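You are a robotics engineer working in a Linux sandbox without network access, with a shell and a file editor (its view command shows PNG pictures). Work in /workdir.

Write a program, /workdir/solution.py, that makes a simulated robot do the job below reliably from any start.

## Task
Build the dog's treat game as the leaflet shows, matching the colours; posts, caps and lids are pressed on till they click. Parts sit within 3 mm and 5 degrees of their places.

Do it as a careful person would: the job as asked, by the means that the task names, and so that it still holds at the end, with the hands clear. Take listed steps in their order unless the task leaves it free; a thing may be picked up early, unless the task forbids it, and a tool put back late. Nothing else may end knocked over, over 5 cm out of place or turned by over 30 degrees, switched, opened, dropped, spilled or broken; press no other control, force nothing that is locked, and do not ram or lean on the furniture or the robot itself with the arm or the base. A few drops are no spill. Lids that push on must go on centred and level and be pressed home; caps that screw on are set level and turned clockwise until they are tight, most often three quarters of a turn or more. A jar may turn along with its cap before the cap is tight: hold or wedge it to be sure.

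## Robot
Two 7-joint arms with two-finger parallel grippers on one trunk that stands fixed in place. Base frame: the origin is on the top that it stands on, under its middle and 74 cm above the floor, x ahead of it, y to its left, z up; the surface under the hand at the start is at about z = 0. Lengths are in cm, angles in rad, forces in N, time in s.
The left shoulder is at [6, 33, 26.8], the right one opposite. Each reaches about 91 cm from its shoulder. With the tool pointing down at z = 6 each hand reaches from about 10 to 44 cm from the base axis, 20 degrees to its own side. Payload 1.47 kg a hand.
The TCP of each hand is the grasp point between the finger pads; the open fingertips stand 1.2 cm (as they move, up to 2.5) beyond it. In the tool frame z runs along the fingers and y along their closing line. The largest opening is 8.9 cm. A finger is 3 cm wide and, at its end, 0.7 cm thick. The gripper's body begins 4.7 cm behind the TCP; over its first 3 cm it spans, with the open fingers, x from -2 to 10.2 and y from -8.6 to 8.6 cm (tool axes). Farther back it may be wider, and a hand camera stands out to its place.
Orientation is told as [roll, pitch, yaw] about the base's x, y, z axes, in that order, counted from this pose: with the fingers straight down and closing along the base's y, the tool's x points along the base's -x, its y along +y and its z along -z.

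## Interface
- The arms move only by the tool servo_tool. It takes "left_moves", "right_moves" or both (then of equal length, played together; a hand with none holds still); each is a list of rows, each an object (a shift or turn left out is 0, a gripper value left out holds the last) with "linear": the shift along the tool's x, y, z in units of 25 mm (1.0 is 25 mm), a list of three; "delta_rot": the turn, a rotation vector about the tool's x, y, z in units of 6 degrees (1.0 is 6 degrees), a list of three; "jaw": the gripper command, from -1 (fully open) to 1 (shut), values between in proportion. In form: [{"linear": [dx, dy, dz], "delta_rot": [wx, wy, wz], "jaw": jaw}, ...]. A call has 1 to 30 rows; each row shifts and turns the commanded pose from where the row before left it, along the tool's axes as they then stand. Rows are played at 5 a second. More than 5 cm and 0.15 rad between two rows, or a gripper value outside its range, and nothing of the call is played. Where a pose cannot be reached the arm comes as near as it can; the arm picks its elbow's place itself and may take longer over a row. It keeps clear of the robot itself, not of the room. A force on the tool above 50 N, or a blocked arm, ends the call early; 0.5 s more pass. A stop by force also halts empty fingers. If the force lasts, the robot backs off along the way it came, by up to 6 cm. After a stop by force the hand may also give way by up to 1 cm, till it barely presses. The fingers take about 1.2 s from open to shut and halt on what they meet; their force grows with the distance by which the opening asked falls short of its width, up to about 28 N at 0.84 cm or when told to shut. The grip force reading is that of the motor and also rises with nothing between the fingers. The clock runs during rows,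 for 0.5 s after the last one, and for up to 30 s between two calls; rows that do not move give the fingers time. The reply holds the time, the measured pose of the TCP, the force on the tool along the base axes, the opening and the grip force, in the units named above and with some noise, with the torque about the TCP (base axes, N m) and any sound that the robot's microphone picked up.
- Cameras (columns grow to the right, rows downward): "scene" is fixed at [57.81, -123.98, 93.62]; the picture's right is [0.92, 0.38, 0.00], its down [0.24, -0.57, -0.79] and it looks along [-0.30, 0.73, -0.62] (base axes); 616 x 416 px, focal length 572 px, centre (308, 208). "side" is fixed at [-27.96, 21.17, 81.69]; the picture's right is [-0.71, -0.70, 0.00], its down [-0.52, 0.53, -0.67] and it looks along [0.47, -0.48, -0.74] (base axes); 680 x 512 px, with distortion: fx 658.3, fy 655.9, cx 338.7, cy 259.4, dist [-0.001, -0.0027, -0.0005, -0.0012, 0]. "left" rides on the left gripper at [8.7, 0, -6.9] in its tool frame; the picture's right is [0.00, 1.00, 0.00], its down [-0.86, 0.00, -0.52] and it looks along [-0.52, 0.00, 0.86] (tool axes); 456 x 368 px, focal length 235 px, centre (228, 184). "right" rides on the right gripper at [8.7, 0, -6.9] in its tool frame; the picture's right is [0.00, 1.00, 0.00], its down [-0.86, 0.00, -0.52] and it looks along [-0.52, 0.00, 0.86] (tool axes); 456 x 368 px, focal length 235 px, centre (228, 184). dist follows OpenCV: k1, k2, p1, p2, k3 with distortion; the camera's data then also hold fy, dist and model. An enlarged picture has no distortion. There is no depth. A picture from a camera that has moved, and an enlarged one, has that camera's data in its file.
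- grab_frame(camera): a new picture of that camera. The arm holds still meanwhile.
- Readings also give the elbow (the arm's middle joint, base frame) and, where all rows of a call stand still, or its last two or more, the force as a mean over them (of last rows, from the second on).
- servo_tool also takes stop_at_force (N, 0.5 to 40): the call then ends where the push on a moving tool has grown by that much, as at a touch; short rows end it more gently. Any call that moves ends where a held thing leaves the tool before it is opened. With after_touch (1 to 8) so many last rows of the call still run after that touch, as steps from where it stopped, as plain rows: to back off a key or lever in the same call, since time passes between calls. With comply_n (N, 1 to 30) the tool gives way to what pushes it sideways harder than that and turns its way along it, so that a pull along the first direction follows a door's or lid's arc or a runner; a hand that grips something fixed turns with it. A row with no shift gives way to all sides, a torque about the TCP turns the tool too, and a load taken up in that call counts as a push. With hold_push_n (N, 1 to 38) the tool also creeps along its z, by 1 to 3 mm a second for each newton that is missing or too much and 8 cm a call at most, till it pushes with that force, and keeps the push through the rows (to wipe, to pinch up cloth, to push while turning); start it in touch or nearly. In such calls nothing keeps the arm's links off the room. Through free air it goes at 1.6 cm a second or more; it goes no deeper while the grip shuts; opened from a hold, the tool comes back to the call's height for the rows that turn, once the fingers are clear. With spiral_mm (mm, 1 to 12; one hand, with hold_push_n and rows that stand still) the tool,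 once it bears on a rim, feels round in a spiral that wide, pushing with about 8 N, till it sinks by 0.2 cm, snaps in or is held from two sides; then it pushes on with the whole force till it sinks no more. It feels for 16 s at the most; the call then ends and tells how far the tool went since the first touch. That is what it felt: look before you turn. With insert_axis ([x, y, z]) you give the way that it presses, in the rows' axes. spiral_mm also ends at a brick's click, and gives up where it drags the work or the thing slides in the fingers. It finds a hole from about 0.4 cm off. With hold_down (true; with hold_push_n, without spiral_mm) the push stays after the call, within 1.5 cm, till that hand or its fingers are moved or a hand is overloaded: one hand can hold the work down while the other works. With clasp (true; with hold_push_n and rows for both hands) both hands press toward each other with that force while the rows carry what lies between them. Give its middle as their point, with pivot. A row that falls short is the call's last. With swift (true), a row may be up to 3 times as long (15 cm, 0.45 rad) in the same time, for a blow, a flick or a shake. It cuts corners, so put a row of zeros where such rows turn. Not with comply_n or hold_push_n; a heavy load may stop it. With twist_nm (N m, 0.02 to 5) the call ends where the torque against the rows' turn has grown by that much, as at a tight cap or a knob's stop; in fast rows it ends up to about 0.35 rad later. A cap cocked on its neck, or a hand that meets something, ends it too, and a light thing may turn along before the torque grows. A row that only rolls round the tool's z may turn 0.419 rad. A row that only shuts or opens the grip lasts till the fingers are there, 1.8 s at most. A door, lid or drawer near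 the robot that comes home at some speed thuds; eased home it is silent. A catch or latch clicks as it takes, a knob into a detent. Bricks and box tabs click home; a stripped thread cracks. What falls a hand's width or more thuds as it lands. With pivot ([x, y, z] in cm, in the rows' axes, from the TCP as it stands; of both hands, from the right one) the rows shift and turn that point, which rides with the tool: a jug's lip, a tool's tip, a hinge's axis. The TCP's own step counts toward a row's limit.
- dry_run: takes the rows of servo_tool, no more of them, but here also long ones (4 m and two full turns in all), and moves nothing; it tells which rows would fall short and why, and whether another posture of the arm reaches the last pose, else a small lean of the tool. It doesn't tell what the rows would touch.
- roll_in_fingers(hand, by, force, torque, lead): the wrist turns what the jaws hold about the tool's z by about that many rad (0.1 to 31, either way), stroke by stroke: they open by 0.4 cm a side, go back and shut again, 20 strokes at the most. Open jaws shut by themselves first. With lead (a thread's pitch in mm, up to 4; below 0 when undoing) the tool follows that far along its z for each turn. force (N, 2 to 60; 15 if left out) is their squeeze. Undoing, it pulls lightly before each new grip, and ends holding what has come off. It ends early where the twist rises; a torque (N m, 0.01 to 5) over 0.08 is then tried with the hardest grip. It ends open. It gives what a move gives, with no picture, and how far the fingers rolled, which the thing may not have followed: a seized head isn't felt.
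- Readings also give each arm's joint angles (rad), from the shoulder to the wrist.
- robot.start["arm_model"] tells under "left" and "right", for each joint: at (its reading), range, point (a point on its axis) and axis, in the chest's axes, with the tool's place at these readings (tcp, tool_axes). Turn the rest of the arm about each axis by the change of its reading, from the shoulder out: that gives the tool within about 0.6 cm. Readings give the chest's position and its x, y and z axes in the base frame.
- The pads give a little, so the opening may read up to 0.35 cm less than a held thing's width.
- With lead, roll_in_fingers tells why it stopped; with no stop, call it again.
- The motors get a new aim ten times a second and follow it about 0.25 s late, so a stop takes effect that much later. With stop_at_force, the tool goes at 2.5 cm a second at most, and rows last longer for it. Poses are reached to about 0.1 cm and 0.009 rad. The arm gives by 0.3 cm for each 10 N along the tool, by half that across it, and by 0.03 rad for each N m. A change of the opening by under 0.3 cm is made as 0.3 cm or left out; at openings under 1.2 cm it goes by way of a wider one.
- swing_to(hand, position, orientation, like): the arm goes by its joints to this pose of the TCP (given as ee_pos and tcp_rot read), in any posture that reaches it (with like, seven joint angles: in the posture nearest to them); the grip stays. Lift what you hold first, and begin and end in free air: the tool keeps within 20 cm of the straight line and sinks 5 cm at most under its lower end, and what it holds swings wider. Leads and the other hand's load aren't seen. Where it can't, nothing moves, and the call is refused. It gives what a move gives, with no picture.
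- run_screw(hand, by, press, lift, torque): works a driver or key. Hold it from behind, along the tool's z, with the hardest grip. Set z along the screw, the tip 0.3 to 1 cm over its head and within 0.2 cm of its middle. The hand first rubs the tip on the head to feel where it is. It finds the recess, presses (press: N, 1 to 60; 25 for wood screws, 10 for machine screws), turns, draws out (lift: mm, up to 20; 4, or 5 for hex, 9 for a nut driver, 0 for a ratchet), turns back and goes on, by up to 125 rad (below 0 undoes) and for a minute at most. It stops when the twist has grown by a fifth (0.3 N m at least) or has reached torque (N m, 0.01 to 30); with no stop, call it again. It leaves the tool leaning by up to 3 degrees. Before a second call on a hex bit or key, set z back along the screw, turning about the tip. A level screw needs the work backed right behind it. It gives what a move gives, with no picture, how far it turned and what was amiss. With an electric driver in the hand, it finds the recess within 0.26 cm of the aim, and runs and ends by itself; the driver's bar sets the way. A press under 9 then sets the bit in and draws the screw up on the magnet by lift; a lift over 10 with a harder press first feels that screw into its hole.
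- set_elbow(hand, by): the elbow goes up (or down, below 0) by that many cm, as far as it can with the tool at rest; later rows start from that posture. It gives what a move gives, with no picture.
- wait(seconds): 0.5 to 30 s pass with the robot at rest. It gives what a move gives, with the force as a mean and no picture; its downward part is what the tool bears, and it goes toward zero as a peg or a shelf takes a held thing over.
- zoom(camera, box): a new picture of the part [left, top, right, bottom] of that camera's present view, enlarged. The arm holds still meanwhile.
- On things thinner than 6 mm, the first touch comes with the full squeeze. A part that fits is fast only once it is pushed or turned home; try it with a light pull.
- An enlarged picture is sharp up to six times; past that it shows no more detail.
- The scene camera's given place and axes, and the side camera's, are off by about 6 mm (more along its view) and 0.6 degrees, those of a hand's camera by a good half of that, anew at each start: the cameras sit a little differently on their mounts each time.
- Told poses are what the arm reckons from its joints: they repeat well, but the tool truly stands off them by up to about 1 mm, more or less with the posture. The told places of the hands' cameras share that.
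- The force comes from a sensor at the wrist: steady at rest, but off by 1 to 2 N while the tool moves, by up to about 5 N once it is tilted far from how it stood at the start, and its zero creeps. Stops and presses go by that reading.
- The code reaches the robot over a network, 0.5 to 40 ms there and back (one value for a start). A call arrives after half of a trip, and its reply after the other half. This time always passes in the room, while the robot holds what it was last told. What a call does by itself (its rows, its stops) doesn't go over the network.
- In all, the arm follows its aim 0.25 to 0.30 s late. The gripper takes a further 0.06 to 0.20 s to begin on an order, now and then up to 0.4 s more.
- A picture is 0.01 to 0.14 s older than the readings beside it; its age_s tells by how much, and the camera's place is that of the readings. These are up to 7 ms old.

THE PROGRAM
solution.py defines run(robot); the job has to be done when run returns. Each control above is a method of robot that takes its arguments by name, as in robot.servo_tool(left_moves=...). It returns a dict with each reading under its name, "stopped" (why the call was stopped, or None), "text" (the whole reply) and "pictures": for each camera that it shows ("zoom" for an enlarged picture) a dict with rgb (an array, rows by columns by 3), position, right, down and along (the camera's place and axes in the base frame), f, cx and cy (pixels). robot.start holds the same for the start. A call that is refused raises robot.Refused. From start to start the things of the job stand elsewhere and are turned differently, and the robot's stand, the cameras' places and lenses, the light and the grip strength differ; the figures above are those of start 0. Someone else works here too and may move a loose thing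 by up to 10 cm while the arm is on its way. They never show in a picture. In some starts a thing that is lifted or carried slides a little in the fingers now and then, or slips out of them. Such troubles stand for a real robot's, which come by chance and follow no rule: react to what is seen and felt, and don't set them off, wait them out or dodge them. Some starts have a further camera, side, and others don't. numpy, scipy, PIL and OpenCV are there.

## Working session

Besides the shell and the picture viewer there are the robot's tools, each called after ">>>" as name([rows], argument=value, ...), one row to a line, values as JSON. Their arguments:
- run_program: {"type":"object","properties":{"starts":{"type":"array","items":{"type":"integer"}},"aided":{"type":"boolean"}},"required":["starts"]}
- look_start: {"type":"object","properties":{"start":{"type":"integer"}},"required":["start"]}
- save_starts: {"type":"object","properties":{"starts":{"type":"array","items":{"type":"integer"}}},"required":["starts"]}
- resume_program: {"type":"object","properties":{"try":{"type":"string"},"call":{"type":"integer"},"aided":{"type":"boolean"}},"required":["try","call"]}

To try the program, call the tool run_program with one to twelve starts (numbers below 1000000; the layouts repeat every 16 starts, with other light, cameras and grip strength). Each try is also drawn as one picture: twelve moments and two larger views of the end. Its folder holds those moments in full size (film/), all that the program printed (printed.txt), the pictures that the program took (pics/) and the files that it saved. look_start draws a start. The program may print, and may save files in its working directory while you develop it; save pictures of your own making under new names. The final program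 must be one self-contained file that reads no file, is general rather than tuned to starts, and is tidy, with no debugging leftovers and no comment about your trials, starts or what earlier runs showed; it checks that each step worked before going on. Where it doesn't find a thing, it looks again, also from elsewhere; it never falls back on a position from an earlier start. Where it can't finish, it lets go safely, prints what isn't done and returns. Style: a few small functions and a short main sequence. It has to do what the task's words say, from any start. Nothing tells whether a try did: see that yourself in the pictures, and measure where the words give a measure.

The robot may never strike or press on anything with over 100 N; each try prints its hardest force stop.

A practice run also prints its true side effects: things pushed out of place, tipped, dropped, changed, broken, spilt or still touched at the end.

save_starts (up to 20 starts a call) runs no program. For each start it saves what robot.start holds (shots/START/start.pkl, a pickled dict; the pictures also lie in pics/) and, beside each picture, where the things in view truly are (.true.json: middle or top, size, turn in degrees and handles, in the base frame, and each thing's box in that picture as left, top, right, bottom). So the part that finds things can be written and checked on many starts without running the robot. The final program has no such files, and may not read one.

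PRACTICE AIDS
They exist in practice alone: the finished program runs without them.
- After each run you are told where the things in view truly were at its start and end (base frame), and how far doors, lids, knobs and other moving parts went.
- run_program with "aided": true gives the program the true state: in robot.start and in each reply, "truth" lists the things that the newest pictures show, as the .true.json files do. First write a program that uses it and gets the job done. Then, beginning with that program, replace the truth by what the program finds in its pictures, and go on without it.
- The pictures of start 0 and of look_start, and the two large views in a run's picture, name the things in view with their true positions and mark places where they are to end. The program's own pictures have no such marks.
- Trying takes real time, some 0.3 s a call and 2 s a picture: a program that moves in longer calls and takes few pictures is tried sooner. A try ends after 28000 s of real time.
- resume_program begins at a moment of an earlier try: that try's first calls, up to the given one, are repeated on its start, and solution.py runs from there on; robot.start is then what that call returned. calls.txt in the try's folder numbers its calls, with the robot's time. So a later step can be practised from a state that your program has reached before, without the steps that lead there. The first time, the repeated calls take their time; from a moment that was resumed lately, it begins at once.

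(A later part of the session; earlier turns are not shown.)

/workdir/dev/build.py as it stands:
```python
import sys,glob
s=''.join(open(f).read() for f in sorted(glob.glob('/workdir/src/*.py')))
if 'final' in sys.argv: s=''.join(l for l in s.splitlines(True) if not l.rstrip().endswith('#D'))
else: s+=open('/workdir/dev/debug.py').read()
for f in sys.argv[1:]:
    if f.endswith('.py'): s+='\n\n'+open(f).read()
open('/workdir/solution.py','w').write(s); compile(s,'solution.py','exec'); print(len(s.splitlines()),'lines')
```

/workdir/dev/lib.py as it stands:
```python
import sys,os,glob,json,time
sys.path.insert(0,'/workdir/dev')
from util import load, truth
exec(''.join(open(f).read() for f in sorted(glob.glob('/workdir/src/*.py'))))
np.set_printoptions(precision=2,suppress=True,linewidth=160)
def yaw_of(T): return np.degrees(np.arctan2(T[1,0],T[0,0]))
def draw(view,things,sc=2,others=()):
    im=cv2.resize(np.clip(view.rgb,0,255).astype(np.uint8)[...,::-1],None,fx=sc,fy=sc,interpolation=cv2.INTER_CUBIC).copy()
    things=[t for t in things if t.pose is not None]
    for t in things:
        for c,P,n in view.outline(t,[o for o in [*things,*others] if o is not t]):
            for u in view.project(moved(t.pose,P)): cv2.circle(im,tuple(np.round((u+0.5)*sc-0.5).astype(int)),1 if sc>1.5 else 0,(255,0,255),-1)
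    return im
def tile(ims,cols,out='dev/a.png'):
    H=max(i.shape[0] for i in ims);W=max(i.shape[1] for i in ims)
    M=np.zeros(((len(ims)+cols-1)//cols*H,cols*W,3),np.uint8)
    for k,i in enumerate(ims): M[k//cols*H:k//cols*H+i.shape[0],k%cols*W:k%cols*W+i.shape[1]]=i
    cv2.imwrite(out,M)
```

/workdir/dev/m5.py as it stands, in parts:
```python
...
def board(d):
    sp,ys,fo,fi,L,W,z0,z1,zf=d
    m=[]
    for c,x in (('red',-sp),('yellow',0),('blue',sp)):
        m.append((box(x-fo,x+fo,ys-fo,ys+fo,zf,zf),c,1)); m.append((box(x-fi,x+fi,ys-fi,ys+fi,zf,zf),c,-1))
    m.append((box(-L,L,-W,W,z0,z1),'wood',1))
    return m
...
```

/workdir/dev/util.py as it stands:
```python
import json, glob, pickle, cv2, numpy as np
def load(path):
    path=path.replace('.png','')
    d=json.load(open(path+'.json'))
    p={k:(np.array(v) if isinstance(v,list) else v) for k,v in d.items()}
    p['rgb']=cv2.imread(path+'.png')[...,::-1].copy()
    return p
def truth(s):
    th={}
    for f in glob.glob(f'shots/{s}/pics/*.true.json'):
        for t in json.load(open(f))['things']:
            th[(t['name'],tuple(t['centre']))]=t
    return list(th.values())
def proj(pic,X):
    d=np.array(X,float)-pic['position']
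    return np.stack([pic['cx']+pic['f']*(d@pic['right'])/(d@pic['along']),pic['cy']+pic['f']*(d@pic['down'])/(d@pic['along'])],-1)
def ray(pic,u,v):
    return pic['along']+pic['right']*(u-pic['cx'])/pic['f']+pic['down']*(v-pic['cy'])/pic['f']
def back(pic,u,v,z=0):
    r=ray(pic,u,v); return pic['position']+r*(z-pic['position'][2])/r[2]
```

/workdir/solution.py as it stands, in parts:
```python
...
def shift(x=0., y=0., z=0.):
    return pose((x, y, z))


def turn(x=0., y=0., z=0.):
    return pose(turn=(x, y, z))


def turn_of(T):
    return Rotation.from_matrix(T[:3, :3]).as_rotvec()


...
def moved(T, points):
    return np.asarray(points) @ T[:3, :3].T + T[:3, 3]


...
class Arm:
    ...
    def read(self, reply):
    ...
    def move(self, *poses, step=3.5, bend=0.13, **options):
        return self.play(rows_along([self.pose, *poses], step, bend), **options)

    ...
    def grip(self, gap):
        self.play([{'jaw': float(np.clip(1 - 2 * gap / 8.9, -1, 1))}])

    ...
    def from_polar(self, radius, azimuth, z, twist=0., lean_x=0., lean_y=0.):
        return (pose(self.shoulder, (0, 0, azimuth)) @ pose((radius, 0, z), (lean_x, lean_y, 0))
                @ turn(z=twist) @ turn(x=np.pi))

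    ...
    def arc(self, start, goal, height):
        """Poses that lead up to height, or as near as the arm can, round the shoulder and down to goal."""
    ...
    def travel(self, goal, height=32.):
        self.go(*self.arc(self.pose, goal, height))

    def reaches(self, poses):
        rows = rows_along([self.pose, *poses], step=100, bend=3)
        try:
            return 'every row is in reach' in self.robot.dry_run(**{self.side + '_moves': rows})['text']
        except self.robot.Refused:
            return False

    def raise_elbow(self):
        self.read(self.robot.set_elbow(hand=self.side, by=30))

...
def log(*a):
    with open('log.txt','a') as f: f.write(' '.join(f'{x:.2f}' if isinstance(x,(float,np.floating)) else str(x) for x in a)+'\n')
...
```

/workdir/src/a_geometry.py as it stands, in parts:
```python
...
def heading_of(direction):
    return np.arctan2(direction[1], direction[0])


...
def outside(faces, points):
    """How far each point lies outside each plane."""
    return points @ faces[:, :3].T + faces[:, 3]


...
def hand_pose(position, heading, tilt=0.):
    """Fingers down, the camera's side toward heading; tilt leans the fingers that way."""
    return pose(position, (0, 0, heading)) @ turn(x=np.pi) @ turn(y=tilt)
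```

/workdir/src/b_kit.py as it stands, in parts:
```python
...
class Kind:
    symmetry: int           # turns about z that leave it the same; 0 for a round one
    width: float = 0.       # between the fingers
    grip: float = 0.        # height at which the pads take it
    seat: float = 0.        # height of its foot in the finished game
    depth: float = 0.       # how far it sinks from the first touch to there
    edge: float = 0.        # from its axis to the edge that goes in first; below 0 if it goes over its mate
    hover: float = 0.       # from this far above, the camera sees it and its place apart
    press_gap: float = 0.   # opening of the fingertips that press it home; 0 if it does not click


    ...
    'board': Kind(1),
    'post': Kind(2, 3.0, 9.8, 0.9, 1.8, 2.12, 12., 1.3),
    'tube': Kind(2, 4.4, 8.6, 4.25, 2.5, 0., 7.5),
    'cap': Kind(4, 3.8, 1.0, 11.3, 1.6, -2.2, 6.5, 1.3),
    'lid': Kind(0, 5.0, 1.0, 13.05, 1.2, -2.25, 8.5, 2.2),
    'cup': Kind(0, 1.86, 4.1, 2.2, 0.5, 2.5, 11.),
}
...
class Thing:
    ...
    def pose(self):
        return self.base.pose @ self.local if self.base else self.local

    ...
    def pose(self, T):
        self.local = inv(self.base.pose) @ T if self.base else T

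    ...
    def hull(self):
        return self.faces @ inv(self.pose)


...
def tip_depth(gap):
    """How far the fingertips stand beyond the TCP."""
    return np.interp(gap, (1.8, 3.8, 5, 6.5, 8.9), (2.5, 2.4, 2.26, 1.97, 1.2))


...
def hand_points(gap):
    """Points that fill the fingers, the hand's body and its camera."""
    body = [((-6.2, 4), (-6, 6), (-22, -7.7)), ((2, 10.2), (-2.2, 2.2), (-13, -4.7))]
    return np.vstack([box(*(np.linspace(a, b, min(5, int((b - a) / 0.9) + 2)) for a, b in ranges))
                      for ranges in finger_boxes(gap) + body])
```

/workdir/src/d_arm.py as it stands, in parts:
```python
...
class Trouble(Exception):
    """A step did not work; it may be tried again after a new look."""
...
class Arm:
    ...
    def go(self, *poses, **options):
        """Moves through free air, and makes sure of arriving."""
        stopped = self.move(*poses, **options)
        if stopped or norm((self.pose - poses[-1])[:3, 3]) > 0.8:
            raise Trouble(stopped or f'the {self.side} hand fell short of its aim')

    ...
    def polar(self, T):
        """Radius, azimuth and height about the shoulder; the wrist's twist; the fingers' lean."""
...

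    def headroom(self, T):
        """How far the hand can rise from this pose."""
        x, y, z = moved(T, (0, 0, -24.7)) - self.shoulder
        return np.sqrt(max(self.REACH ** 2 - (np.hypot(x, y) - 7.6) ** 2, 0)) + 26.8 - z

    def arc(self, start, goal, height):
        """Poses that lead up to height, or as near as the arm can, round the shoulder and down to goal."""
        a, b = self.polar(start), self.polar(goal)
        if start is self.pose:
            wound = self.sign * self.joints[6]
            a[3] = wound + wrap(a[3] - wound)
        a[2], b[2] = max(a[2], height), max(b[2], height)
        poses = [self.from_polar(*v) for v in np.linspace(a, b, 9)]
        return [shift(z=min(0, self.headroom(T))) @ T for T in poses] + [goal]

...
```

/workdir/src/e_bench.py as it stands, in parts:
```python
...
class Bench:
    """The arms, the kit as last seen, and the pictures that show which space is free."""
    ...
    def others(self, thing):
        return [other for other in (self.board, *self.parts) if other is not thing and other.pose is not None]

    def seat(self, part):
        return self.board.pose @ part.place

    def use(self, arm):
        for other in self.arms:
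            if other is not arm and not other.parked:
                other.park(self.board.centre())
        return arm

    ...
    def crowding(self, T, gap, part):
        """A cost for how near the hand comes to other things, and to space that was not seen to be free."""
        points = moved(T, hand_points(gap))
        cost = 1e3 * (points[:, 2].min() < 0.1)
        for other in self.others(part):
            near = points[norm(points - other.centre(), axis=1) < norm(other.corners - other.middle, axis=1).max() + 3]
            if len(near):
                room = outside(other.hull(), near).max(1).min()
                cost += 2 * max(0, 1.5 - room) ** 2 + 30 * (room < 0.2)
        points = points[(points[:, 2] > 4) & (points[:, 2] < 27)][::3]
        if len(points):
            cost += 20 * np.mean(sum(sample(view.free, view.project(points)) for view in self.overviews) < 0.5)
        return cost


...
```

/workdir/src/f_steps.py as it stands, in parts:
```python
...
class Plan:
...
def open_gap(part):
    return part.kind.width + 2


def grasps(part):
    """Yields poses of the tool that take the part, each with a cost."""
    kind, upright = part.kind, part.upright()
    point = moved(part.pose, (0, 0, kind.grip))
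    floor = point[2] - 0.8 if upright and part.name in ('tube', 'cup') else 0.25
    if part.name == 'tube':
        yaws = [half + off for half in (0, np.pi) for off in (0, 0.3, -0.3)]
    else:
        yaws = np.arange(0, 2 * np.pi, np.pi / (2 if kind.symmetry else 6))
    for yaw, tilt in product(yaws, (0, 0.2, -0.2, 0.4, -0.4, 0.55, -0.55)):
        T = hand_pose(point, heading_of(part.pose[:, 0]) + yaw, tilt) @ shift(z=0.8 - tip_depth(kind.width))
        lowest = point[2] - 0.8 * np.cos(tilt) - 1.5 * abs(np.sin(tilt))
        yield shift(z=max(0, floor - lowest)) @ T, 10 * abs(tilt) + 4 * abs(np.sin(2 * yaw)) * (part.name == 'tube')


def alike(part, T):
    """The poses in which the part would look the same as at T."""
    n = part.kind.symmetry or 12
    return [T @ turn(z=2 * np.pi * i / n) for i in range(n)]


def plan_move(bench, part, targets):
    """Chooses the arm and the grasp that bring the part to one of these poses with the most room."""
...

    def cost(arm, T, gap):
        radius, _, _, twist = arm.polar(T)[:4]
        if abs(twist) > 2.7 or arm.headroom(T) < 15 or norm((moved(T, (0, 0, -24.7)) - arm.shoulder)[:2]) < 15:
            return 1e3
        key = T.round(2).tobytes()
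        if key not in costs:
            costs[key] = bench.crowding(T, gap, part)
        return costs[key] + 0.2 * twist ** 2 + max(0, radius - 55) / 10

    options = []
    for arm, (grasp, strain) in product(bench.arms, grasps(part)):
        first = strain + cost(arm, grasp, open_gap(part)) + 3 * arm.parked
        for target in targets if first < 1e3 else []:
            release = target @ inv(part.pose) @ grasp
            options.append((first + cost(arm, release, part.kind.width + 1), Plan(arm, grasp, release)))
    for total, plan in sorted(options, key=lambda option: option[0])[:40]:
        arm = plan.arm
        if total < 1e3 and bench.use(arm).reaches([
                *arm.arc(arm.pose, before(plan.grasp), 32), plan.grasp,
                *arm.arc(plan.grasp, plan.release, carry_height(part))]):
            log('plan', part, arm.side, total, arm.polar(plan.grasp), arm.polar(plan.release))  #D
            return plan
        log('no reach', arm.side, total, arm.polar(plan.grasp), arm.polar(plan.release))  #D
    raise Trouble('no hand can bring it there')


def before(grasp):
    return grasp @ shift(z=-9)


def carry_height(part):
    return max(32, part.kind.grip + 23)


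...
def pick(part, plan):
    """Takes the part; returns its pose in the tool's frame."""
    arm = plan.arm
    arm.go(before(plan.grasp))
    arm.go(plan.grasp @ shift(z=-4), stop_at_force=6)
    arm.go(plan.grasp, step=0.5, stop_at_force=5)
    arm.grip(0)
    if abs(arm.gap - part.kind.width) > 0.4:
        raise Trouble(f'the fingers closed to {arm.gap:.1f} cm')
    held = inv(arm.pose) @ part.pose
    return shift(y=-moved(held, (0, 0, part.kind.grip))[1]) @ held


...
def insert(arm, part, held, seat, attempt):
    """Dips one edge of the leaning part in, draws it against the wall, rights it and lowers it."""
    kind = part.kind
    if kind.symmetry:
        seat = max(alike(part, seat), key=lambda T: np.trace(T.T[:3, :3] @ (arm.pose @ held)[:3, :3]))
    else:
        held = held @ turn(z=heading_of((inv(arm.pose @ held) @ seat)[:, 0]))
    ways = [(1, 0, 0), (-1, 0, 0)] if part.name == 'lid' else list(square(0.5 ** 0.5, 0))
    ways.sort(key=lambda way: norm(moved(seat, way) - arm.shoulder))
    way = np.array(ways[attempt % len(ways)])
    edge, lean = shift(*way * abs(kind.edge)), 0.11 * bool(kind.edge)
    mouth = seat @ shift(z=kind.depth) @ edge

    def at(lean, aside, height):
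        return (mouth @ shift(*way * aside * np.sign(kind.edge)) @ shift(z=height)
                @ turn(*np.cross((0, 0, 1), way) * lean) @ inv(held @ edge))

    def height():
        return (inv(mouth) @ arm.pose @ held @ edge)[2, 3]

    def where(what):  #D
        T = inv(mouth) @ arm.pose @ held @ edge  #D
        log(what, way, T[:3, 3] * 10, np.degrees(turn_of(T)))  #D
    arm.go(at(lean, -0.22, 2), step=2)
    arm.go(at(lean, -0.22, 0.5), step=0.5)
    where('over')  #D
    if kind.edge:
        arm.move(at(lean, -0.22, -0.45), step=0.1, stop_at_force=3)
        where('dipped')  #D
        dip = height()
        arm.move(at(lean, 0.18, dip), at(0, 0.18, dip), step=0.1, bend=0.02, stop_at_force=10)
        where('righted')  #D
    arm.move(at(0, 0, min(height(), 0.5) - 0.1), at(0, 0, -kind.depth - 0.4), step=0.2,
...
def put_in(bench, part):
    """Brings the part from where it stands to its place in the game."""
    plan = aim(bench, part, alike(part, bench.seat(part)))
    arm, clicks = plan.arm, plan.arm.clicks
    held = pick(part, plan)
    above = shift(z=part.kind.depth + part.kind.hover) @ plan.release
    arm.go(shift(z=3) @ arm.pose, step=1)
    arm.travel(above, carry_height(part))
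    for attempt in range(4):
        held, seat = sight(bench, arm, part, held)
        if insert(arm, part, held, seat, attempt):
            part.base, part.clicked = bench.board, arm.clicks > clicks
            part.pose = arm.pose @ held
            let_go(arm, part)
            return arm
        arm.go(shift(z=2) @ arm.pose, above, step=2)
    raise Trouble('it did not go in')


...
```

```bash
cd /workdir && grep -v "^find\|^slot\|^plan" runs/012_start1/log.txt | sed -n '/= tube/,$p' | cut -c1-170 | sed 's/stopped in row.*now//' | grep -v "board"; tail -4 runs/012_start4/log.txt; tail -4 runs/012_start4/moves.txt
```

```text
===== tube
fit#22 t=246.4 tube 0.71 [ 15.73 -61.84   5.02] 117.06
fit#23 t=266.6 tube 0.78 [ 32.76 -18.02  19.17] -73.09 [-0.04 -0.1  10.07][  0.39  -0.33 179.96] [-0.01 -0.02 10.12][  -0.34    0.22 -179.94]
over [ 0.71 -0.71  0.  ] [-0.73  1.03  5.76] [0.28 0.45 0.19]
lowered [ 0.71 -0.71  0.  ] [ -0.16  -0.24 -25.63] [-0.29  0.11  0.19]
fit#26 t=277.7 tube 0.80 [ 32.75 -18.14   9.07] -72.49 [ 0.2  -0.02 -0.18][ 0.22 -0.97  0.34]
===== tube
fit#27 t=289.7 tube 0.74 [ 15.23 -50.32   5.01] 126.57
fit#28 t=305.5 tube 0.82 [ 35.66 -27.25  19.12] 107.03 [-0.03  0.05 10.12][   0.17    0.09 -179.88] [-0.02  0.01 10.14][   0.15   -0.14 -179.94]
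over [0.71 0.71 0.  ] [-0.99  0.15  5.22] [-0.01  0.03 -0.15]
lowered [0.71 0.71 0.  ] [  0.15   0.3  -25.98] [-0.01  0.03 -0.15]
fit#31 t=316.8 tube 0.79 [ 35.54 -27.05   9.04] 106.99 [-0.18 -0.05 -0.18][  1.42   0.25 179.8 ]
===== red cap
fit#32 t=331.2 red cap 1.00 [25.61 14.59  0.91] 64.41
fit#33 t=346.7 red cap 0.79 [ 31.29 -13.44  20.4 ] 17.36 [-0.01 -0.06  2.69][  1.32  -1.39 -90.32] [0.03 0.   2.79][ -0.02  -0.29 -89.98]
fit#35 t=346.7 red post 0.93 [ 31.37 -13.42   6.88] 107.16 [-0.01  0.05  0.  ][  -0.04    0.36 -179.99]
over [-0.71 -0.71  0.  ] [-0.99 -1.19  5.19] [ 4.63 -4.77 -0.01]
dipped [-0.71 -0.71  0.  ] [-1.38 -1.75 -1.8 ] [ 4.74 -4.6  -0.07]
righted [-0.71 -0.71  0.  ] [ 0.38  0.38 -2.01] [ 0.31  0.3  -0.31]
   ! t=357.8   ['heard: snap']
lowered [-0.71 -0.71  0.  ] [  0.29  -0.07 -11.39] [ 0.19 -0.1   0.1 ]
fit#37 t=361.7 red cap 0.98 [ 31.37 -13.41  12.65] 17.50 [-0.02  0.01  0.35][ 0.82  0.76 90.3 ]
===== yellow cap
fit#38 t=370.5 yellow cap 0.98 [29.44  3.93  0.98] 3.64
fit#39 t=386.2 yellow cap 0.94 [ 34.25 -22.65  20.4 ] 16.88 [ 0.03 -0.06  2.56][  1.44  -0.65 -90.3 ] [-0.02 -0.01  2.62][  0.51   0.16 -90.13]
fit#41 t=386.2 yellow post 0.89 [ 34.23 -22.53   6.9 ] 106.65 [-0.03  0.07  0.03][  0.02  -0.6  179.5 ]
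over [-0.71 -0.71  0.  ] [-1.79 -1.89  4.55] [ 4.27 -4.94 -0.1 ]
dipped [-0.71 -0.71  0.  ] [-1.69 -1.57 -1.88] [ 4.09 -4.43 -0.09]
righted [-0.71 -0.71  0.  ] [ 0.65  0.73 -1.6 ] [ 0.18  0.02 -0.38]
lowered [-0.71 -0.71  0.  ] [  1.     0.36 -10.14] [0.06 0.14 0.07]
pressed 22 0.52 0
   ! t=407.9  l ['heard: snap']
pressed 32 0.40 1
fit#43 t=410.2 yellow cap 0.98 [ 34.25 -22.45  12.75] 16.95 [-0.07 -0.01  0.43][ 1.41  1.55 89.62]
===== blue cap
fit#44 t=419.1 blue cap 1.00 [27.95 -3.13  0.96] -0.22
fit#45 t=437.3 blue cap 0.99 [ 37.12 -31.53  20.26] -162.46 [-0.02  0.03  2.77][  0.56  -0.6  -89.95] [-0.01 -0.    2.72][  0.29  -0.06 -89.97]
fit#47 t=437.3 blue post 0.89 [ 37.09 -31.59   6.9 ] 107.39 [ 0.01 -0.02  0.02][   0.03   -0.13 -180.  ]
over [ 0.71 -0.71  0.  ] [ 0.94 -1.56  4.99] [4.78 4.47 0.1 ]
dipped [ 0.71 -0.71  0.  ] [ 1.27 -0.93 -1.4 ] [4.55 4.24 0.03]
righted [ 0.71 -0.71  0.  ] [-1.04  0.23 -1.44] [-0.32  0.06  0.1 ]
lowered [ 0.71 -0.71  0.  ] [ -1.05   0.44 -11.77] [0.36 0.18 0.1 ]
   ! t=456.5   ['heard: snap']
pressed 22 0.38 1
fit#49 t=458.8 blue cap 0.98 [ 37.18 -31.7   12.69] -162.61 [0.28 0.04 0.37][  1.58  -1.79 -89.77]
===== orange lid
fit#50 t=470.7 orange lid 1.00 [43.26 -1.94  0.93] 0.55
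fit#51 t=488.1 orange lid 0.89 [ 32.79 -17.61  23.53] 77.28 [ 0.08 -0.07  2.57][  0.23   0.22 -29.89] [ 0.06 -0.    2.5 ][  0.19  -0.   -30.13]
fit#53 t=488.1 tube 0.81 [ 32.78 -17.9    9.29] -73.08 [-0.2   0.02 -0.06][ 0.28  0.21 -0.48]
over [1 0 0] [ 1.65 -0.93  4.02] [-0.09  6.33  0.13]
dipped [1 0 0] [ 1.58  0.36 -3.93] [-0.21  6.79  0.13]
righted [1 0 0] [-0.77  0.52 -3.45] [-0.11 -0.37  0.12]
lowered [1 0 0] [ -0.55   0.71 -11.3 ] [0.06 0.03 0.12]
   ! t=508.4   ['heard: snap']
pressed 22 0.13 1
fit#55 t=510.7 orange lid 1.00 [ 32.84 -17.8   13.98] 78.04 [-0.26  0.04  0.11][  0.1    0.12 150.67]
===== orange lid
fit#56 t=522.3 orange lid 1.00 [32.92 12.12  0.94] -0.65
fit#57 t=541.7 orange lid 0.87 [ 35.87 -27.23  23.38] -132.38 [0.05 0.05 2.62][ -0.07   0.27 -60.09] [-0.01 -0.    2.51][  0.12   0.13 -60.15]
fit#59 t=541.7 tube 0.82 [ 35.75 -27.29   9.26] 107.86 [ 0.22  0.04 -0.06][   0.46    0.63 -179.61]
over [-1  0  0] [-2.96 -0.45  4.69] [ 0.37 -6.3  -0.1 ]
dipped [-1  0  0] [-1.23  0.87 -3.75] [-0.15 -6.41 -0.13]
righted [-1  0  0] [ 1.59 -0.12 -4.1 ] [-0.4  -0.23 -0.12]
lowered [-1  0  0] [  0.09   0.91 -11.31] [ 0.23  0.   -0.11]
   ! t=562.1   ['heard: snap']
pressed 22 0.02 1
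fit#61 t=564.4 orange lid 0.99 [ 35.75 -27.26  13.95] -132.97 [0.17 0.   0.07][  0.51   0.27 -60.42]
===== green cup
fit#62 t=573.3 green cup 0.98 [ 40.98 -48.05   2.21] 0.74
fit#63 t=594.5 green cup 0.92 [ 23.61 -15.98  15.77] -131.80 [-0.18 -0.01  5.96][-0.31  0.17 60.57] [-0.05  0.01  5.82][-0.06  0.22 60.13]
over [ 0.71 -0.71  0.  ] [-2.51  2.51  5.71] [ 4.46  4.87 -0.03]
dipped [ 0.71 -0.71  0.  ] [-1.05  0.75 -3.86] [ 4.19  4.17 -0.03]
righted [ 0.71 -0.71  0.  ] [ 0.61 -1.06 -3.69] [ 0.23  0.03 -0.11]
lowered [ 0.71 -0.71  0.  ] [ 0.19  0.77 -8.51] [ 0.26  0.08 -0.11]
fit#66 t=608.9 green cup 0.97 [ 23.47 -15.85   4.13] -130.30 [-0.05 -0.09 -0.36][  0.57  -0.17 -57.75]
===== green cup
fit#67 t=623.7 green cup 1.00 [ 28.09 -47.14   2.22] 13.02
fit#68 t=644.9 green cup 0.92 [ 26.54 -25.1   15.82] -133.38 [ 0.01 -0.03  5.92][-0.43 -0.38 59.39] [0.02 0.01 5.79][-0.03  0.15 59.81]
over [ 0.71 -0.71  0.  ] [-0.74  0.99  4.44] [4.56 4.46 0.09]
dipped [ 0.71 -0.71  0.  ] [-0.83  1.97 -3.56] [4.56 4.46 0.09]
righted [ 0.71 -0.71  0.  ] [ 0.08 -0.59 -3.14] [0.35 0.09 0.06]
lowered [ 0.71 -0.71  0.  ] [ 1.09  0.04 -9.  ] [-0.23 -0.11  0.06]
fit#71 t=659.4 green cup 0.95 [ 26.37 -25.05   4.15] -136.77 [ 0.01 -0.11 -0.32][  0.27  -0.17 -64.2 ]
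===== green cup
fit#72 t=674.2 green cup 1.00 [ 41.25 -65.73   2.22] 17.70
fit#73 t=691.2 green cup 0.95 [ 29.53 -34.15  15.76] -71.58 [-0.08  0.01  5.92][-1.05 -0.95 60.69] [0.01 0.01 5.74][-0.17  0.05 60.02]
over [-0.71 -0.71  0.  ] [2.74 1.44 5.04] [ 4.22 -4.66 -0.04]
dipped [-0.71 -0.71  0.  ] [ 0.84  2.24 -4.16] [ 4.51 -4.03 -0.06]
righted [-0.71 -0.71  0.  ] [-0.86 -1.37 -3.63] [ 0.14 -0.08  0.05]
lowered [-0.71 -0.71  0.  ] [-0.34  0.05 -8.73] [ 0.14 -0.08 -0.01]
fit#76 t=706.5 green cup 0.91 [ 29.05 -34.4    4.34] -73.12 [ 0.11 -0.36 -0.12][-0.01  0.85 -0.57]
fit#73 t=672.8 green cup 0.99 [ 24.72 -64.49   2.2 ] -35.34
plan green cup right 1.68 [36.63 -1.03  5.7  -0.11 -0.    0.  ] [17.83 -0.23  7.98 -2.23  0.    0.  ]
fit#74 t=689.3 green cup 0.96 [ 23.61 -36.95  16.07] -110.82 [-0.17 -0.09  5.7 ][ 0.4   0.59 29.75] [-0.07 -0.    5.78][ 0.05  0.15 29.73]
fit#75 t=689.3 board 0.83 [ 25.95 -26.82   1.55] -80.62
t=688.1 right p=[23.45, -36.97, 19.44] F=[0.7, 0.5, -0.4] gap=1.87 q=[-0.894, -1.33, 0.511, 2.899, 0.492, 1.539, 1.677] el=[-9.12, -10.11, 38.2]  []
t=689.3 right p=[23.45, -36.97, 19.47] F=[0.7, 0.8, -0.2] gap=1.87 q=[-0.895, -1.328, 0.51, 2.897, 0.49, 1.541, 1.677] el=[-9.1, -10.11, 38.31]  []
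t=692.6 right p=[22.93, -36.65, 10.57] F=[0.6, 0.4, -0.1] gap=1.87 q=[0.583, -1.733, -0.93, 3.161, -1.03, 1.695, 3.037] el=[-16.19, -52.68, 25.22]  []
t=693.5 right p=[23.04, -36.86, 10.1] F=[0.6, 0.6, -0.2] gap=1.87 q=[0.607, -1.772, -0.993, 3.159, -1.093, 1.738, 3.058] el=[-15.52, -53.29, 23.81]  []
```

View /workdir/runs/012_start1/film.png

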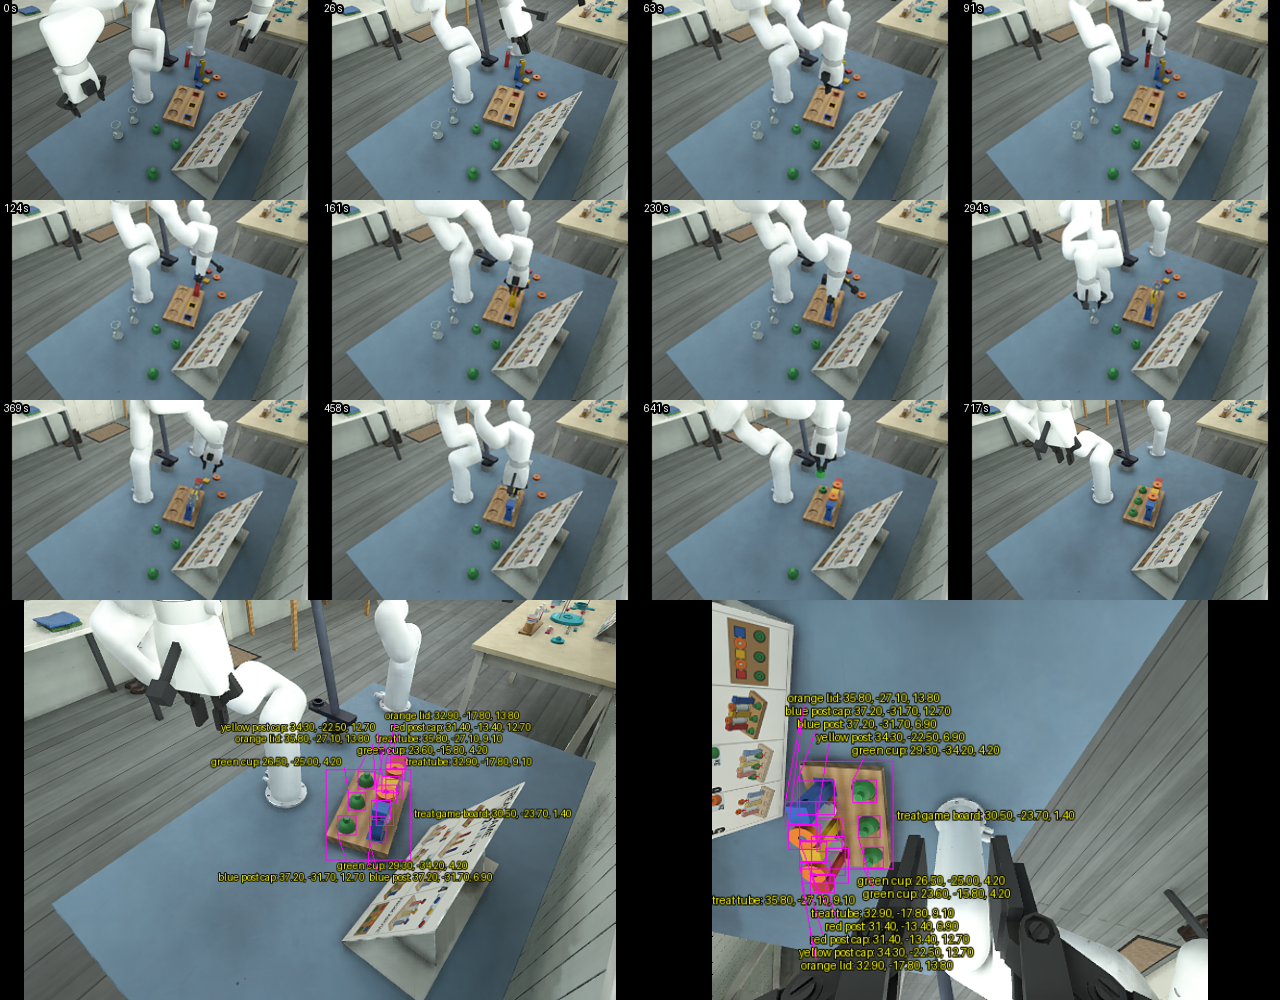

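```bash
cd /workdir && sed -i "s/'tube': Kind(2, 4.4, 8.6, 4.25, 2.5, 0., 7.5)/'tube': Kind(2, 4.4, 8.6, 4.1, 2.65, 0., 7.5)/; s/'cap': Kind(4, 3.8, 1.0, 11.3, 1.6/'cap': Kind(4, 3.8, 1.0, 11.7, 1.2/; s/13.05, 1.2, -2.25/13.05, 1.05, -2.25/; s/'cup': Kind(0, 1.86, 4.1, 2.2, 0.5/'cup': Kind(0, 1.86, 4.1, 1.9, 0.8/" src/b_kit.py && cp solution.py dev/sol_012.py && cat > dev/e6.py <<'E'
def run(robot):
    a=Arm(robot,'left'); a.move(shift(z=10)@a.pose); a.grip(2)
    print(robot.start['arm_model']['left']['range'])
    for r in (14,16,18):
      for tw,tilt in ((0,0),(1.57,0),(2.1,0),(2.6,0),(2.1,0.2),(2.6,0.2)):
        try: a.travel(a.from_polar(32,0,32,tw))
        except Trouble as t: log('home',t)
        a.raise_elbow()
        G=a.from_polar(r,0,8,tw)@turn(y=tilt)
        path=a.arc(a.pose,shift(z=12)@G,32)+[G]
        ok=a.reaches(path); a.move(*path[:-1]); e0=a.elbow if 0 else None; q0=a.joints; a.move(G,step=2)
        log(r,tw,tilt,ok,'err',norm((a.pose-G)[:3,3]),np.degrees(norm(turn_of(inv(G)@a.pose))),'hover',np.array(q0)[[0,1,6]],'low',np.array(a.joints))
        a.move(shift(z=12)@a.pose)
E
python3 dev/build.py dev/e6.py; python3 - <<'E'
exec(open('/workdir/dev/lib.py').read())
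for s in range(16):
    b=[t for t in truth(s) if 'board' in t['name']][0]; B=pose([*b['centre'][:2],0],(0,0,np.radians(b['yaw'])))
    print(s,np.round([norm(moved(B,(x,-4.2,0))-(6,-33,0)) for x in (0,9.6)],1),end='; ')
E
```

```text
1002 lines
0 [18.1 17.2]; 1 [22.  23.3]; 2 [20.2 18.7]; 3 [53.4 46.6]; 4 [16.6 17.6]; 5 [22.6 20.7]; 6 [21.7 21.3]; 7 [18.  12.4]; 8 [23.8 25.5]; 9 [22.  24.8]; 10 [16.5 15.1]; 11 [25.2 21.5]; 12 [16.7 15.8]; 13 [19.1 15.3]; 14 [15.3 13.8]; 15 [20.6 21.8]; 
```

>>> run_program(starts=[1], aided=true)

```text
start 1: the program ran to its end; ended at 213 s after 111 calls; force stops 0; side effects: none; picture: runs/013_start1/film.png
truly, at the start (base frame, cm): treat game board middle [30.5, -23.7, 1.4], turned -73.0 degrees; green cup middle [28.2, -47.1, 2.3], turned 91.0 degrees; green cup middle [41.0, -48.0, 2.3], turned 95.0 degrees; green cup middle [41.3, -65.7, 2.3], turned 118.0 degrees; treat tube middle [15.3, -50.3, 5.0], turned -53.0 degrees; treat tube middle [15.8, -61.8, 5.0], turned -63.0 degrees; red post middle [9.2, 11.3, 6.0], turned -66.0 degrees; red post cap middle [25.6, 14.7, 1.0], turned -115.0 degrees; yellow post middle [22.2, 8.5, 6.0], turned -125.0 degrees; yellow post cap middle [29.5, 4.0, 1.0], turned -86.0 degrees; blue post middle [22.5, 2.6, 6.0], turned -61.0 degrees; blue post cap middle [28.0, -3.0, 1.0], turned -90.0 degrees; orange lid middle [43.2, -1.9, 0.8], turned 94.0 degrees; orange lid middle [32.9, 12.1, 0.8], turned 86.0 degrees
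truly, at the end (base frame, cm): treat game board middle [30.5, -23.7, 1.4], turned -73.0 degrees; green cup middle [28.2, -47.1, 2.3], turned 91.0 degrees; green cup middle [41.0, -48.0, 2.3], turned 95.0 degrees; green cup middle [41.3, -65.7, 2.3], turned 118.0 degrees; treat tube middle [15.3, -50.3, 5.0], turned -53.0 degrees; treat tube middle [15.8, -61.8, 5.0], turned -63.0 degrees; red post middle [9.2, 11.3, 6.0], turned -66.0 degrees; red post cap middle [25.6, 14.7, 1.0], turned -115.0 degrees; yellow post middle [22.2, 8.5, 6.0], turned -125.0 degrees; yellow post cap middle [29.5, 4.0, 1.0], turned -86.0 degrees; blue post middle [22.5, 2.6, 6.0], turned -61.0 degrees; blue post cap middle [28.0, -3.0, 1.0], turned -90.0 degrees; orange lid middle [43.2, -1.9, 0.8], turned 94.0 degrees; orange lid middle [32.9, 12.1, 0.8], turned 86.0 degrees
[[-3.05433, 3.05433], [-2.02458, 2.05949], [-3.05433, 3.05433], [-0.05236, 3.15905], [-3.05433, 3.05433], [-1.65806, 3.10669], [-3.05433, 3.05433]]
```

```bash
cd /workdir && cat runs/013_start1/log.txt
```

```text
14 0 0 False err 1.93 0.26 hover [-0.03 -1.38 -0.03] low [ 0.84 -2.02 -1.04  3.16 -1.03  2.01  0.85]
14 1.57 0 False err 2.02 0.19 hover [ 0.28 -1.42  1.82] low [ 0.83 -2.02 -1.03  3.16 -1.03  2.    2.42]
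14 2.10 0 False err 1.83 0.28 hover [ 0.15 -1.41  2.23] low [ 0.83 -2.02 -1.04  3.16 -1.04  2.01  2.95]
14 2.60 0 False err 15.94 0.29 hover [ 0.16 -1.34  2.73] low [ 0.16 -1.34 -0.08  2.84 -0.08  1.64  2.73]
14 2.10 0.20 True err 0.06 0.34 hover [ 0.34 -1.2   2.43] low [ 0.81 -1.31 -0.82  3.16 -0.87  1.5   2.93]
14 2.60 0.20 False err 4.71 0.59 hover [-0.35 -1.19  2.36] low [-0.56 -1.34  0.76  3.04  0.57  1.53  2.13]
16 0 0 True err 0.05 0.47 hover [-0.02 -1.26 -0.01] low [ 0.79 -1.88 -1.2   3.16 -1.19  1.87  0.81]
16 1.57 0 True err 0.09 0.30 hover [ 0.28 -1.3   1.81] low [ 0.76 -1.76 -1.15  3.16 -1.14  1.75  2.35]
16 2.10 0 True err 0.09 0.49 hover [ 0.23 -1.29  2.29] low [ 0.77 -1.8  -1.17  3.16 -1.16  1.79  2.88]
16 2.60 0 False err 3.99 0.36 hover [ 0.07 -1.26  2.66] low [-0.3  -1.33  0.4   3.16  0.4   1.31  2.3 ]
16 2.10 0.20 True err 0.13 0.13 hover [-0.25 -1.19  1.96] low [ 0.31 -0.92 -0.17  3.16 -0.33  1.06  2.5 ]
16 2.60 0.20 True err 0.12 0.34 hover [ 0.16 -1.02  2.76] low [ 0.13 -0.83 -0.03  3.12 -0.13  1.03  2.79]
18 0 0 True err 0.05 0.31 hover [ 0.36 -1.19  0.3 ] low [ 0.53 -1.19 -0.83  3.16 -0.84  1.18  0.55]
18 1.57 0 True err 0.11 0.41 hover [ 0.3  -1.19  1.81] low [ 0.52 -1.19 -0.84  3.16 -0.84  1.17  2.11]
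18 2.10 0 True err 0.08 0.18 hover [ 0.29 -1.17  2.33] low [ 0.52 -1.16 -0.81  3.16 -0.81  1.15  2.63]
18 2.60 0 True err 0.17 0.51 hover [ 0.16 -1.17  2.75] low [ 0.45 -1.09 -0.71  3.16 -0.72  1.08  3.06]
18 2.10 0.20 True err 0.01 0.18 hover [ 0.35 -0.99  2.44] low [ 0.3  -0.78 -0.18  3.1  -0.34  0.97  2.49]
18 2.60 0.20 True err 0.10 0.40 hover [ 0.22 -0.92  2.8 ] low [ 0.18 -0.69 -0.11  3.06 -0.19  0.96  2.84]
```

```bash
cd /workdir && cat > dev/sub.py <<'E'
def sub(f,*pairs):
    f='/workdir/src/'+f
    s=open(f).read()
    for a,b in pairs:
        assert s.count(a)==1,(f,a,s.count(a))
        s=s.replace(a,b)
    open(f,'w').write(s)
def between(f,a,b,new):
    f='/workdir/src/'+f
    s=open(f).read(); i=s.index(a); j=s.index(b,i) if b else len(s)
    open(f,'w').write(s[:i]+new+s[j:])
E
python3 - <<'E'
exec(open('/workdir/dev/sub.py').read())
between('d_arm.py','    def headroom(','    def arc(','''    def wrist(self, T):
        """How far out and how far up from the shoulder the wrist stands for this pose of the tool."""
        x, y, z = moved(T, (0, 0, -24.7)) - self.shoulder
        return np.hypot(x, y) - 7.6, z - 26.8

    def headroom(self, T):
        """How far the hand can rise from this pose."""
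        out, up = self.wrist(T)
        return np.sqrt(max(self.REACH ** 2 - out ** 2, 0)) - up

    def strain(self, T):
        """A cost for poses that twist the wrist, stretch the arm, or fold it till the elbow must swing aside."""
        (out, up), twist = self.wrist(T), self.polar(T)[3]
        swing = np.interp(np.hypot(out, up), (10.3, 12, 15), (0.6, 0.35, 0))
        if out < 7 or np.hypot(out, up) < 10.3 or abs(twist) + swing > 2.75 or self.headroom(T) < 15:
            return np.inf
        return 0.2 * twist ** 2 + 10 * swing + max(0, out - 48) / 10

''')
between('f_steps.py','    def cost(arm','def before(','''    def cost(arm, T, gap):
        strain, key = arm.strain(T), T.round(2).tobytes()
        if strain < np.inf and key not in costs:
            costs[key] = bench.crowding(T, gap, part)
        return strain + costs.get(key, 0)

    options = []
    for arm, (grasp, awkward) in product(bench.arms, grasps(part)):
        first = awkward + cost(arm, grasp, open_gap(part)) + 3 * arm.parked
        for target in targets if first < np.inf else []:
            release = target @ inv(part.pose) @ grasp
            options.append((first + cost(arm, release, part.kind.width + 1), Plan(arm, grasp, release)))
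    for total, plan in sorted(options, key=lambda option: option[0])[:40]:
        arm = plan.arm
        if total < np.inf and bench.use(arm).reaches([
                *arm.arc(arm.pose, before(plan.grasp), 32), plan.grasp,
                *arm.arc(plan.grasp, plan.release, carry_height(part))]):
            log('plan', part, arm.side, total, arm.polar(plan.grasp), arm.polar(plan.release))  #D
            return plan
        log('no reach', arm.side, total, arm.polar(plan.grasp), arm.polar(plan.release))  #D
    raise Trouble('no hand can bring it there')


''')
sub('e_bench.py',("cost = 1e3 * (points[:, 2].min() < 0.1)","cost = np.inf if points[:, 2].min() < 0.1 else 0."))
sub('f_steps.py',('''    ways.sort(key=lambda way: norm(moved(seat, way) - arm.shoulder))
    way = np.array(ways[attempt % len(ways)])
''','''    inward = 1 if arm.wrist(seat @ inv(held))[0] > 35 else -1
    way = np.array(sorted(ways, key=lambda way: inward * norm(moved(seat, way) - arm.shoulder))[attempt % 2])
'''),("(0, 0.2, -0.2, 0.4, -0.4, 0.55, -0.55)","(0, 0.15, -0.15, 0.3, -0.3, 0.45, -0.45, 0.6)"))
E
cat > dev/t4.py <<'E'
exec(open('/workdir/dev/lib.py').read())
def log(*a):
    global last; last=a
class R:
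    class Refused(Exception): pass
Arm.read=lambda s,r:None; Arm.reaches=lambda s,p:True; Arm.arc=lambda *a:[]; Arm.park=lambda s,c:setattr(s,'parked',True)
R.start=None
class Free:
    free=np.ones((3,3),np.float32)
    def project(s,p): return np.ones((len(p),2))
for s in map(int,sys.argv[1:]):
    t0=time.time(); b=Bench(R); b.overviews=[Free()]; b.arms[0].parked=True
    for a in b.arms: a.pose=np.eye(4)
    tr=truth(s)
    def P(q): return pose([*q['centre'][:2],0],(0,0,np.radians(q['yaw'])))
    b.board.pose=P([t for t in tr if 'board' in t['name']][0])
    for p in b.parts:
        q=[t for t in tr if t['name'].replace('post cap','cap').replace('treat ','')==str(p)][0]; tr.remove(q); p.pose=P(q)
    out=[]
    for p in b.parts:
        try:
            pl=plan_move(b,p,alike(p,b.seat(p))); pl.arm.parked=False
            if last[3]>2.5 or pl.arm.side=='left': out.append(f"{p.name}{p.colour[0]}/{pl.arm.side[0]}:{last[3]:.0f}(t{np.arccos(-pl.grasp[2,2]):.2f},w{last[5][3]:.1f})")
        except Trouble as t: out.append(f'{p}:FAIL')
        p.base=b.board; p.pose=b.seat(p)
    print(s,*out,f'{time.time()-t0:.0f}s')
E
(python3 dev/t4.py 0 1 2 3 4 5 6 7 > /tmp/o1 2>&1 & python3 dev/t4.py 8 9 10 11 12 13 14 15 > /tmp/o2 2>&1; wait); cat /tmp/o1 /tmp/o2
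```

```text
/workdir/dev/t4.py:23: RuntimeWarning: invalid value encountered in arccos
  if last[3]>2.5 or pl.arm.side=='left': out.append(f"{p.name}{p.colour[0]}/{pl.arm.side[0]}:{last[3]:.0f}(t{np.arccos(-pl.grasp[2,2]):.2f},w{last[5][3]:.1f})")
0 cupg/r:7(t0.00,w2.3) cupg/r:7(t0.45,w-1.3) 6s
1 cupg/r:3(t0.00,w2.5) 5s
2 tubep/r:3(t0.30,w1.1) cupg/r:4(t0.00,w2.2) cupg/r:6(t0.15,w-1.5) 5s
3 postr/l:5(t0.00,w0.7) posty/l:6(t0.45,w0.8) postb/l:0(t0.00,w0.9) tubep/l:0(t0.00,w0.7) tubep/r:4(t0.00,w-0.6) capr/l:6(t0.00,w0.7) capy/l:7(t0.45,w0.8) capb/l:3(t0.00,w0.9) lido/l:4(t0.15,w0.7) lido/l:9(t0.60,w0.9) cupg/l:2(t0.00,w1.6) cupg/l:2(t0.15,w1.7) cupg/l:2(t0.00,w1.9) 4s
4 cupg/r:3(t0.00,w2.0) cupg/r:9(t0.00,w1.4) cupg/r:5(t0.30,w-1.2) 4s
5 cupg/r:3(tnan,w2.2) cupg/r:3(t0.00,w-2.6) 4s
6 tubep/r:3(t0.30,w1.2) cupg/r:3(t0.00,w2.4) 4s
7 cupg/r:4(t0.30,w1.2) cupg/r:51(t0.45,w-2.0) 4s
8 cupg/r:3(t0.00,w2.6) 5s
9 cupg/r:3(t0.00,w-2.5) 4s
10 cupg/r:8(t0.60,w-1.6) cupg/r:8(t0.60,w1.8) 5s
11 5s
12 cupg/r:9(t0.60,w-1.5) cupg/r:8(t0.45,w-1.3) 5s
13 cupg/r:4(t0.30,w1.4) cupg/r:11(t0.60,w1.5) 5s
14 cupg/r:8(t0.60,w-1.6) cupg/r:9(t0.60,w1.8) 5s
15 cupg/r:4(t0.00,w2.5) 5s
```

```bash
cd /workdir && cat > dev/t5.py <<'E'
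exec(open('/workdir/dev/t4.py').read())
p=b.parts[-1]; p.base=None; p.local=b.seat(p); a=b.arms[1]
print(b.board.pose[:3,3],yaw_of(b.board.pose),p.pose[:3,3],a.polar(p.pose)[:2])
res=[]
for a in b.arms:
  for h in np.radians(np.arange(0,360,10)):
    for tilt in np.arange(-0.5,1.1,0.1):
        pt=moved(p.pose,(0,0,4.1)); T=hand_pose(pt,h,tilt)@shift(z=0.8-2.5); T=shift(z=max(0,3.3+1.9-(pt[2]-0.8*np.cos(tilt)-1.5*abs(np.sin(tilt)))))@T
        st=a.strain(T)
        if st<np.inf:
            pts=moved(T,hand_points(2.86)); room={str(o):outside(o.hull(),pts).max(1).min() for o in b.others(p)}; k=min(room,key=room.get)
            res.append((st+b.crowding(T,2.86,p)+10*abs(tilt),a.side,np.degrees(h),tilt,a.polar(T)[3],*a.wrist(T),k,room[k]))
for side in ('left','right'):
  for r in [r for r in sorted(res) if r[1]==side][:6]: print(*[f'{x:.2f}' if isinstance(x,float) else x for x in r])
E
python3 dev/t5.py 7 2>/dev/null
```

```text
7 cupg/r:4(t0.30,w1.2) cupg/r:51(t0.45,w-2.0) 4s
[ 24.6 -23.3   0. ] -103.0 [ 18.35 -31.71   1.9 ] [12.42  0.1 ]
2.13 left 190.00 -0.00 -1.58 58.28 5.60 orange lid 0.95
2.35 left 200.00 -0.00 -1.41 58.28 5.60 orange lid 0.85
2.44 left 210.00 -0.10 -1.23 59.19 5.61 blue cap 1.41
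2.47 left 200.00 -0.10 -1.41 58.75 5.61 orange lid 1.79
2.53 left 190.00 -0.10 -1.58 58.29 5.61 orange lid 1.86
2.57 left 180.00 -0.00 -1.76 58.28 5.60 orange lid 0.85
9.22 right 280.00 0.80 -1.60 14.30 -1.57 orange lid 1.51
9.37 right 270.00 0.70 -1.76 14.47 0.17 orange lid 0.95
9.48 right 270.00 0.80 -1.77 16.10 -1.57 orange lid 1.01
9.52 right 280.00 0.90 -1.61 15.76 -3.52 tube 1.65
10.11 right 270.00 0.90 -1.78 17.60 -3.52 orange lid 1.17
10.18 right 280.00 0.70 -1.59 12.74 0.17 orange lid 1.37
```

```bash
cd /workdir && python3 - <<'E'
exec(open('/workdir/dev/sub.py').read())
sub('b_kit.py',("# height at which the pads take it","# height down to which the fingertips take it"),
("Kind(2, 3.0, 9.8,","Kind(2, 3.0, 9.0,"),("Kind(2, 4.4, 8.6,","Kind(2, 4.4, 7.8,"),("Kind(4, 3.8, 1.0,","Kind(4, 3.8, 0.25,"),("Kind(0, 5.0, 1.0,","Kind(0, 5.0, 0.25,"),("Kind(0, 1.86, 4.1,","Kind(0, 1.86, 3.3,"))
between('f_steps.py','    kind, upright = part.kind','def alike(','''    kind = part.kind
    point = moved(part.pose, (0, 0, kind.grip))
    if part.name == 'tube':
        yaws = [half + off for half in (0, np.pi) for off in (0, 0.3, -0.3)]
    else:
        yaws = np.arange(0, 2 * np.pi, np.pi / (2 if kind.symmetry else 6))
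    for yaw, tilt in product(yaws, (0, 0.15, -0.15, 0.3, -0.3, 0.45, -0.45, 0.6, 0.75)):
        tips = pose(point, (0, 0, heading_of(part.pose[:, 0]) + yaw)) @ shift(1.3 * np.sin(tilt), 0, 1.4 * abs(np.sin(tilt)))
        yield (tips @ hand_pose((0, 0, 0), 0, tilt) @ shift(z=-tip_depth(kind.width)),
               10 * abs(tilt) + 4 * abs(np.sin(2 * yaw)) * (part.name == 'tube'))


''')
sub('f_steps.py',("return max(32, part.kind.grip + 23)","return max(32, part.kind.grip + 24)"),
("    arm.go(at(lean, -0.22, 2), step=2)\n","    arm.go(at(0, 0, height()), at(0, 0, 4), at(lean, -0.22, 2), step=2)\n"),
("    above = shift(z=part.kind.depth + part.kind.hover) @ plan.release\n","""    back = plan.release[:3, 2] / plan.release[2, 2] if part.kind.press_gap else np.array([0, 0, 1])
    above = shift(*back * part.kind.hover) @ shift(z=part.kind.depth) @ plan.release
"""),
("arm.go(shift(z=2) @ arm.pose, above, step=2)","arm.go(shift(z=above[2, 3] - arm.pose[2, 3]) @ arm.pose, above, step=2)"),
("moved(held, (0, 0, part.kind.grip))","moved(held, (0, 0, part.kind.grip + 1))"))
E
python3 dev/t4.py 7 14 3 2>/dev/null; python3 dev/build.py
```

```text
7 cupg/r:4(t0.30,w1.2) cupg/r:11(t0.75,w-1.4) 4s
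14 cupg/r:8(t0.75,w-1.6) cupg/r:9(t0.60,w1.8) 3s
3 postr/l:5(t0.00,w0.7) posty/l:6(t0.45,w0.8) postb/l:0(t0.00,w0.9) tubep/l:0(t0.00,w0.7) tubep/r:4(t0.00,w-0.6) capr/l:6(t0.00,w0.7) capy/l:7(t0.45,w0.8) capb/l:3(t0.00,w0.9) lido/l:4(t0.15,w0.7) lido/l:9(t0.60,w0.9) cupg/l:2(t0.00,w1.6) cupg/l:2(t0.15,w1.7) cupg/l:2(t0.00,w1.9) 4s
997 lines
```

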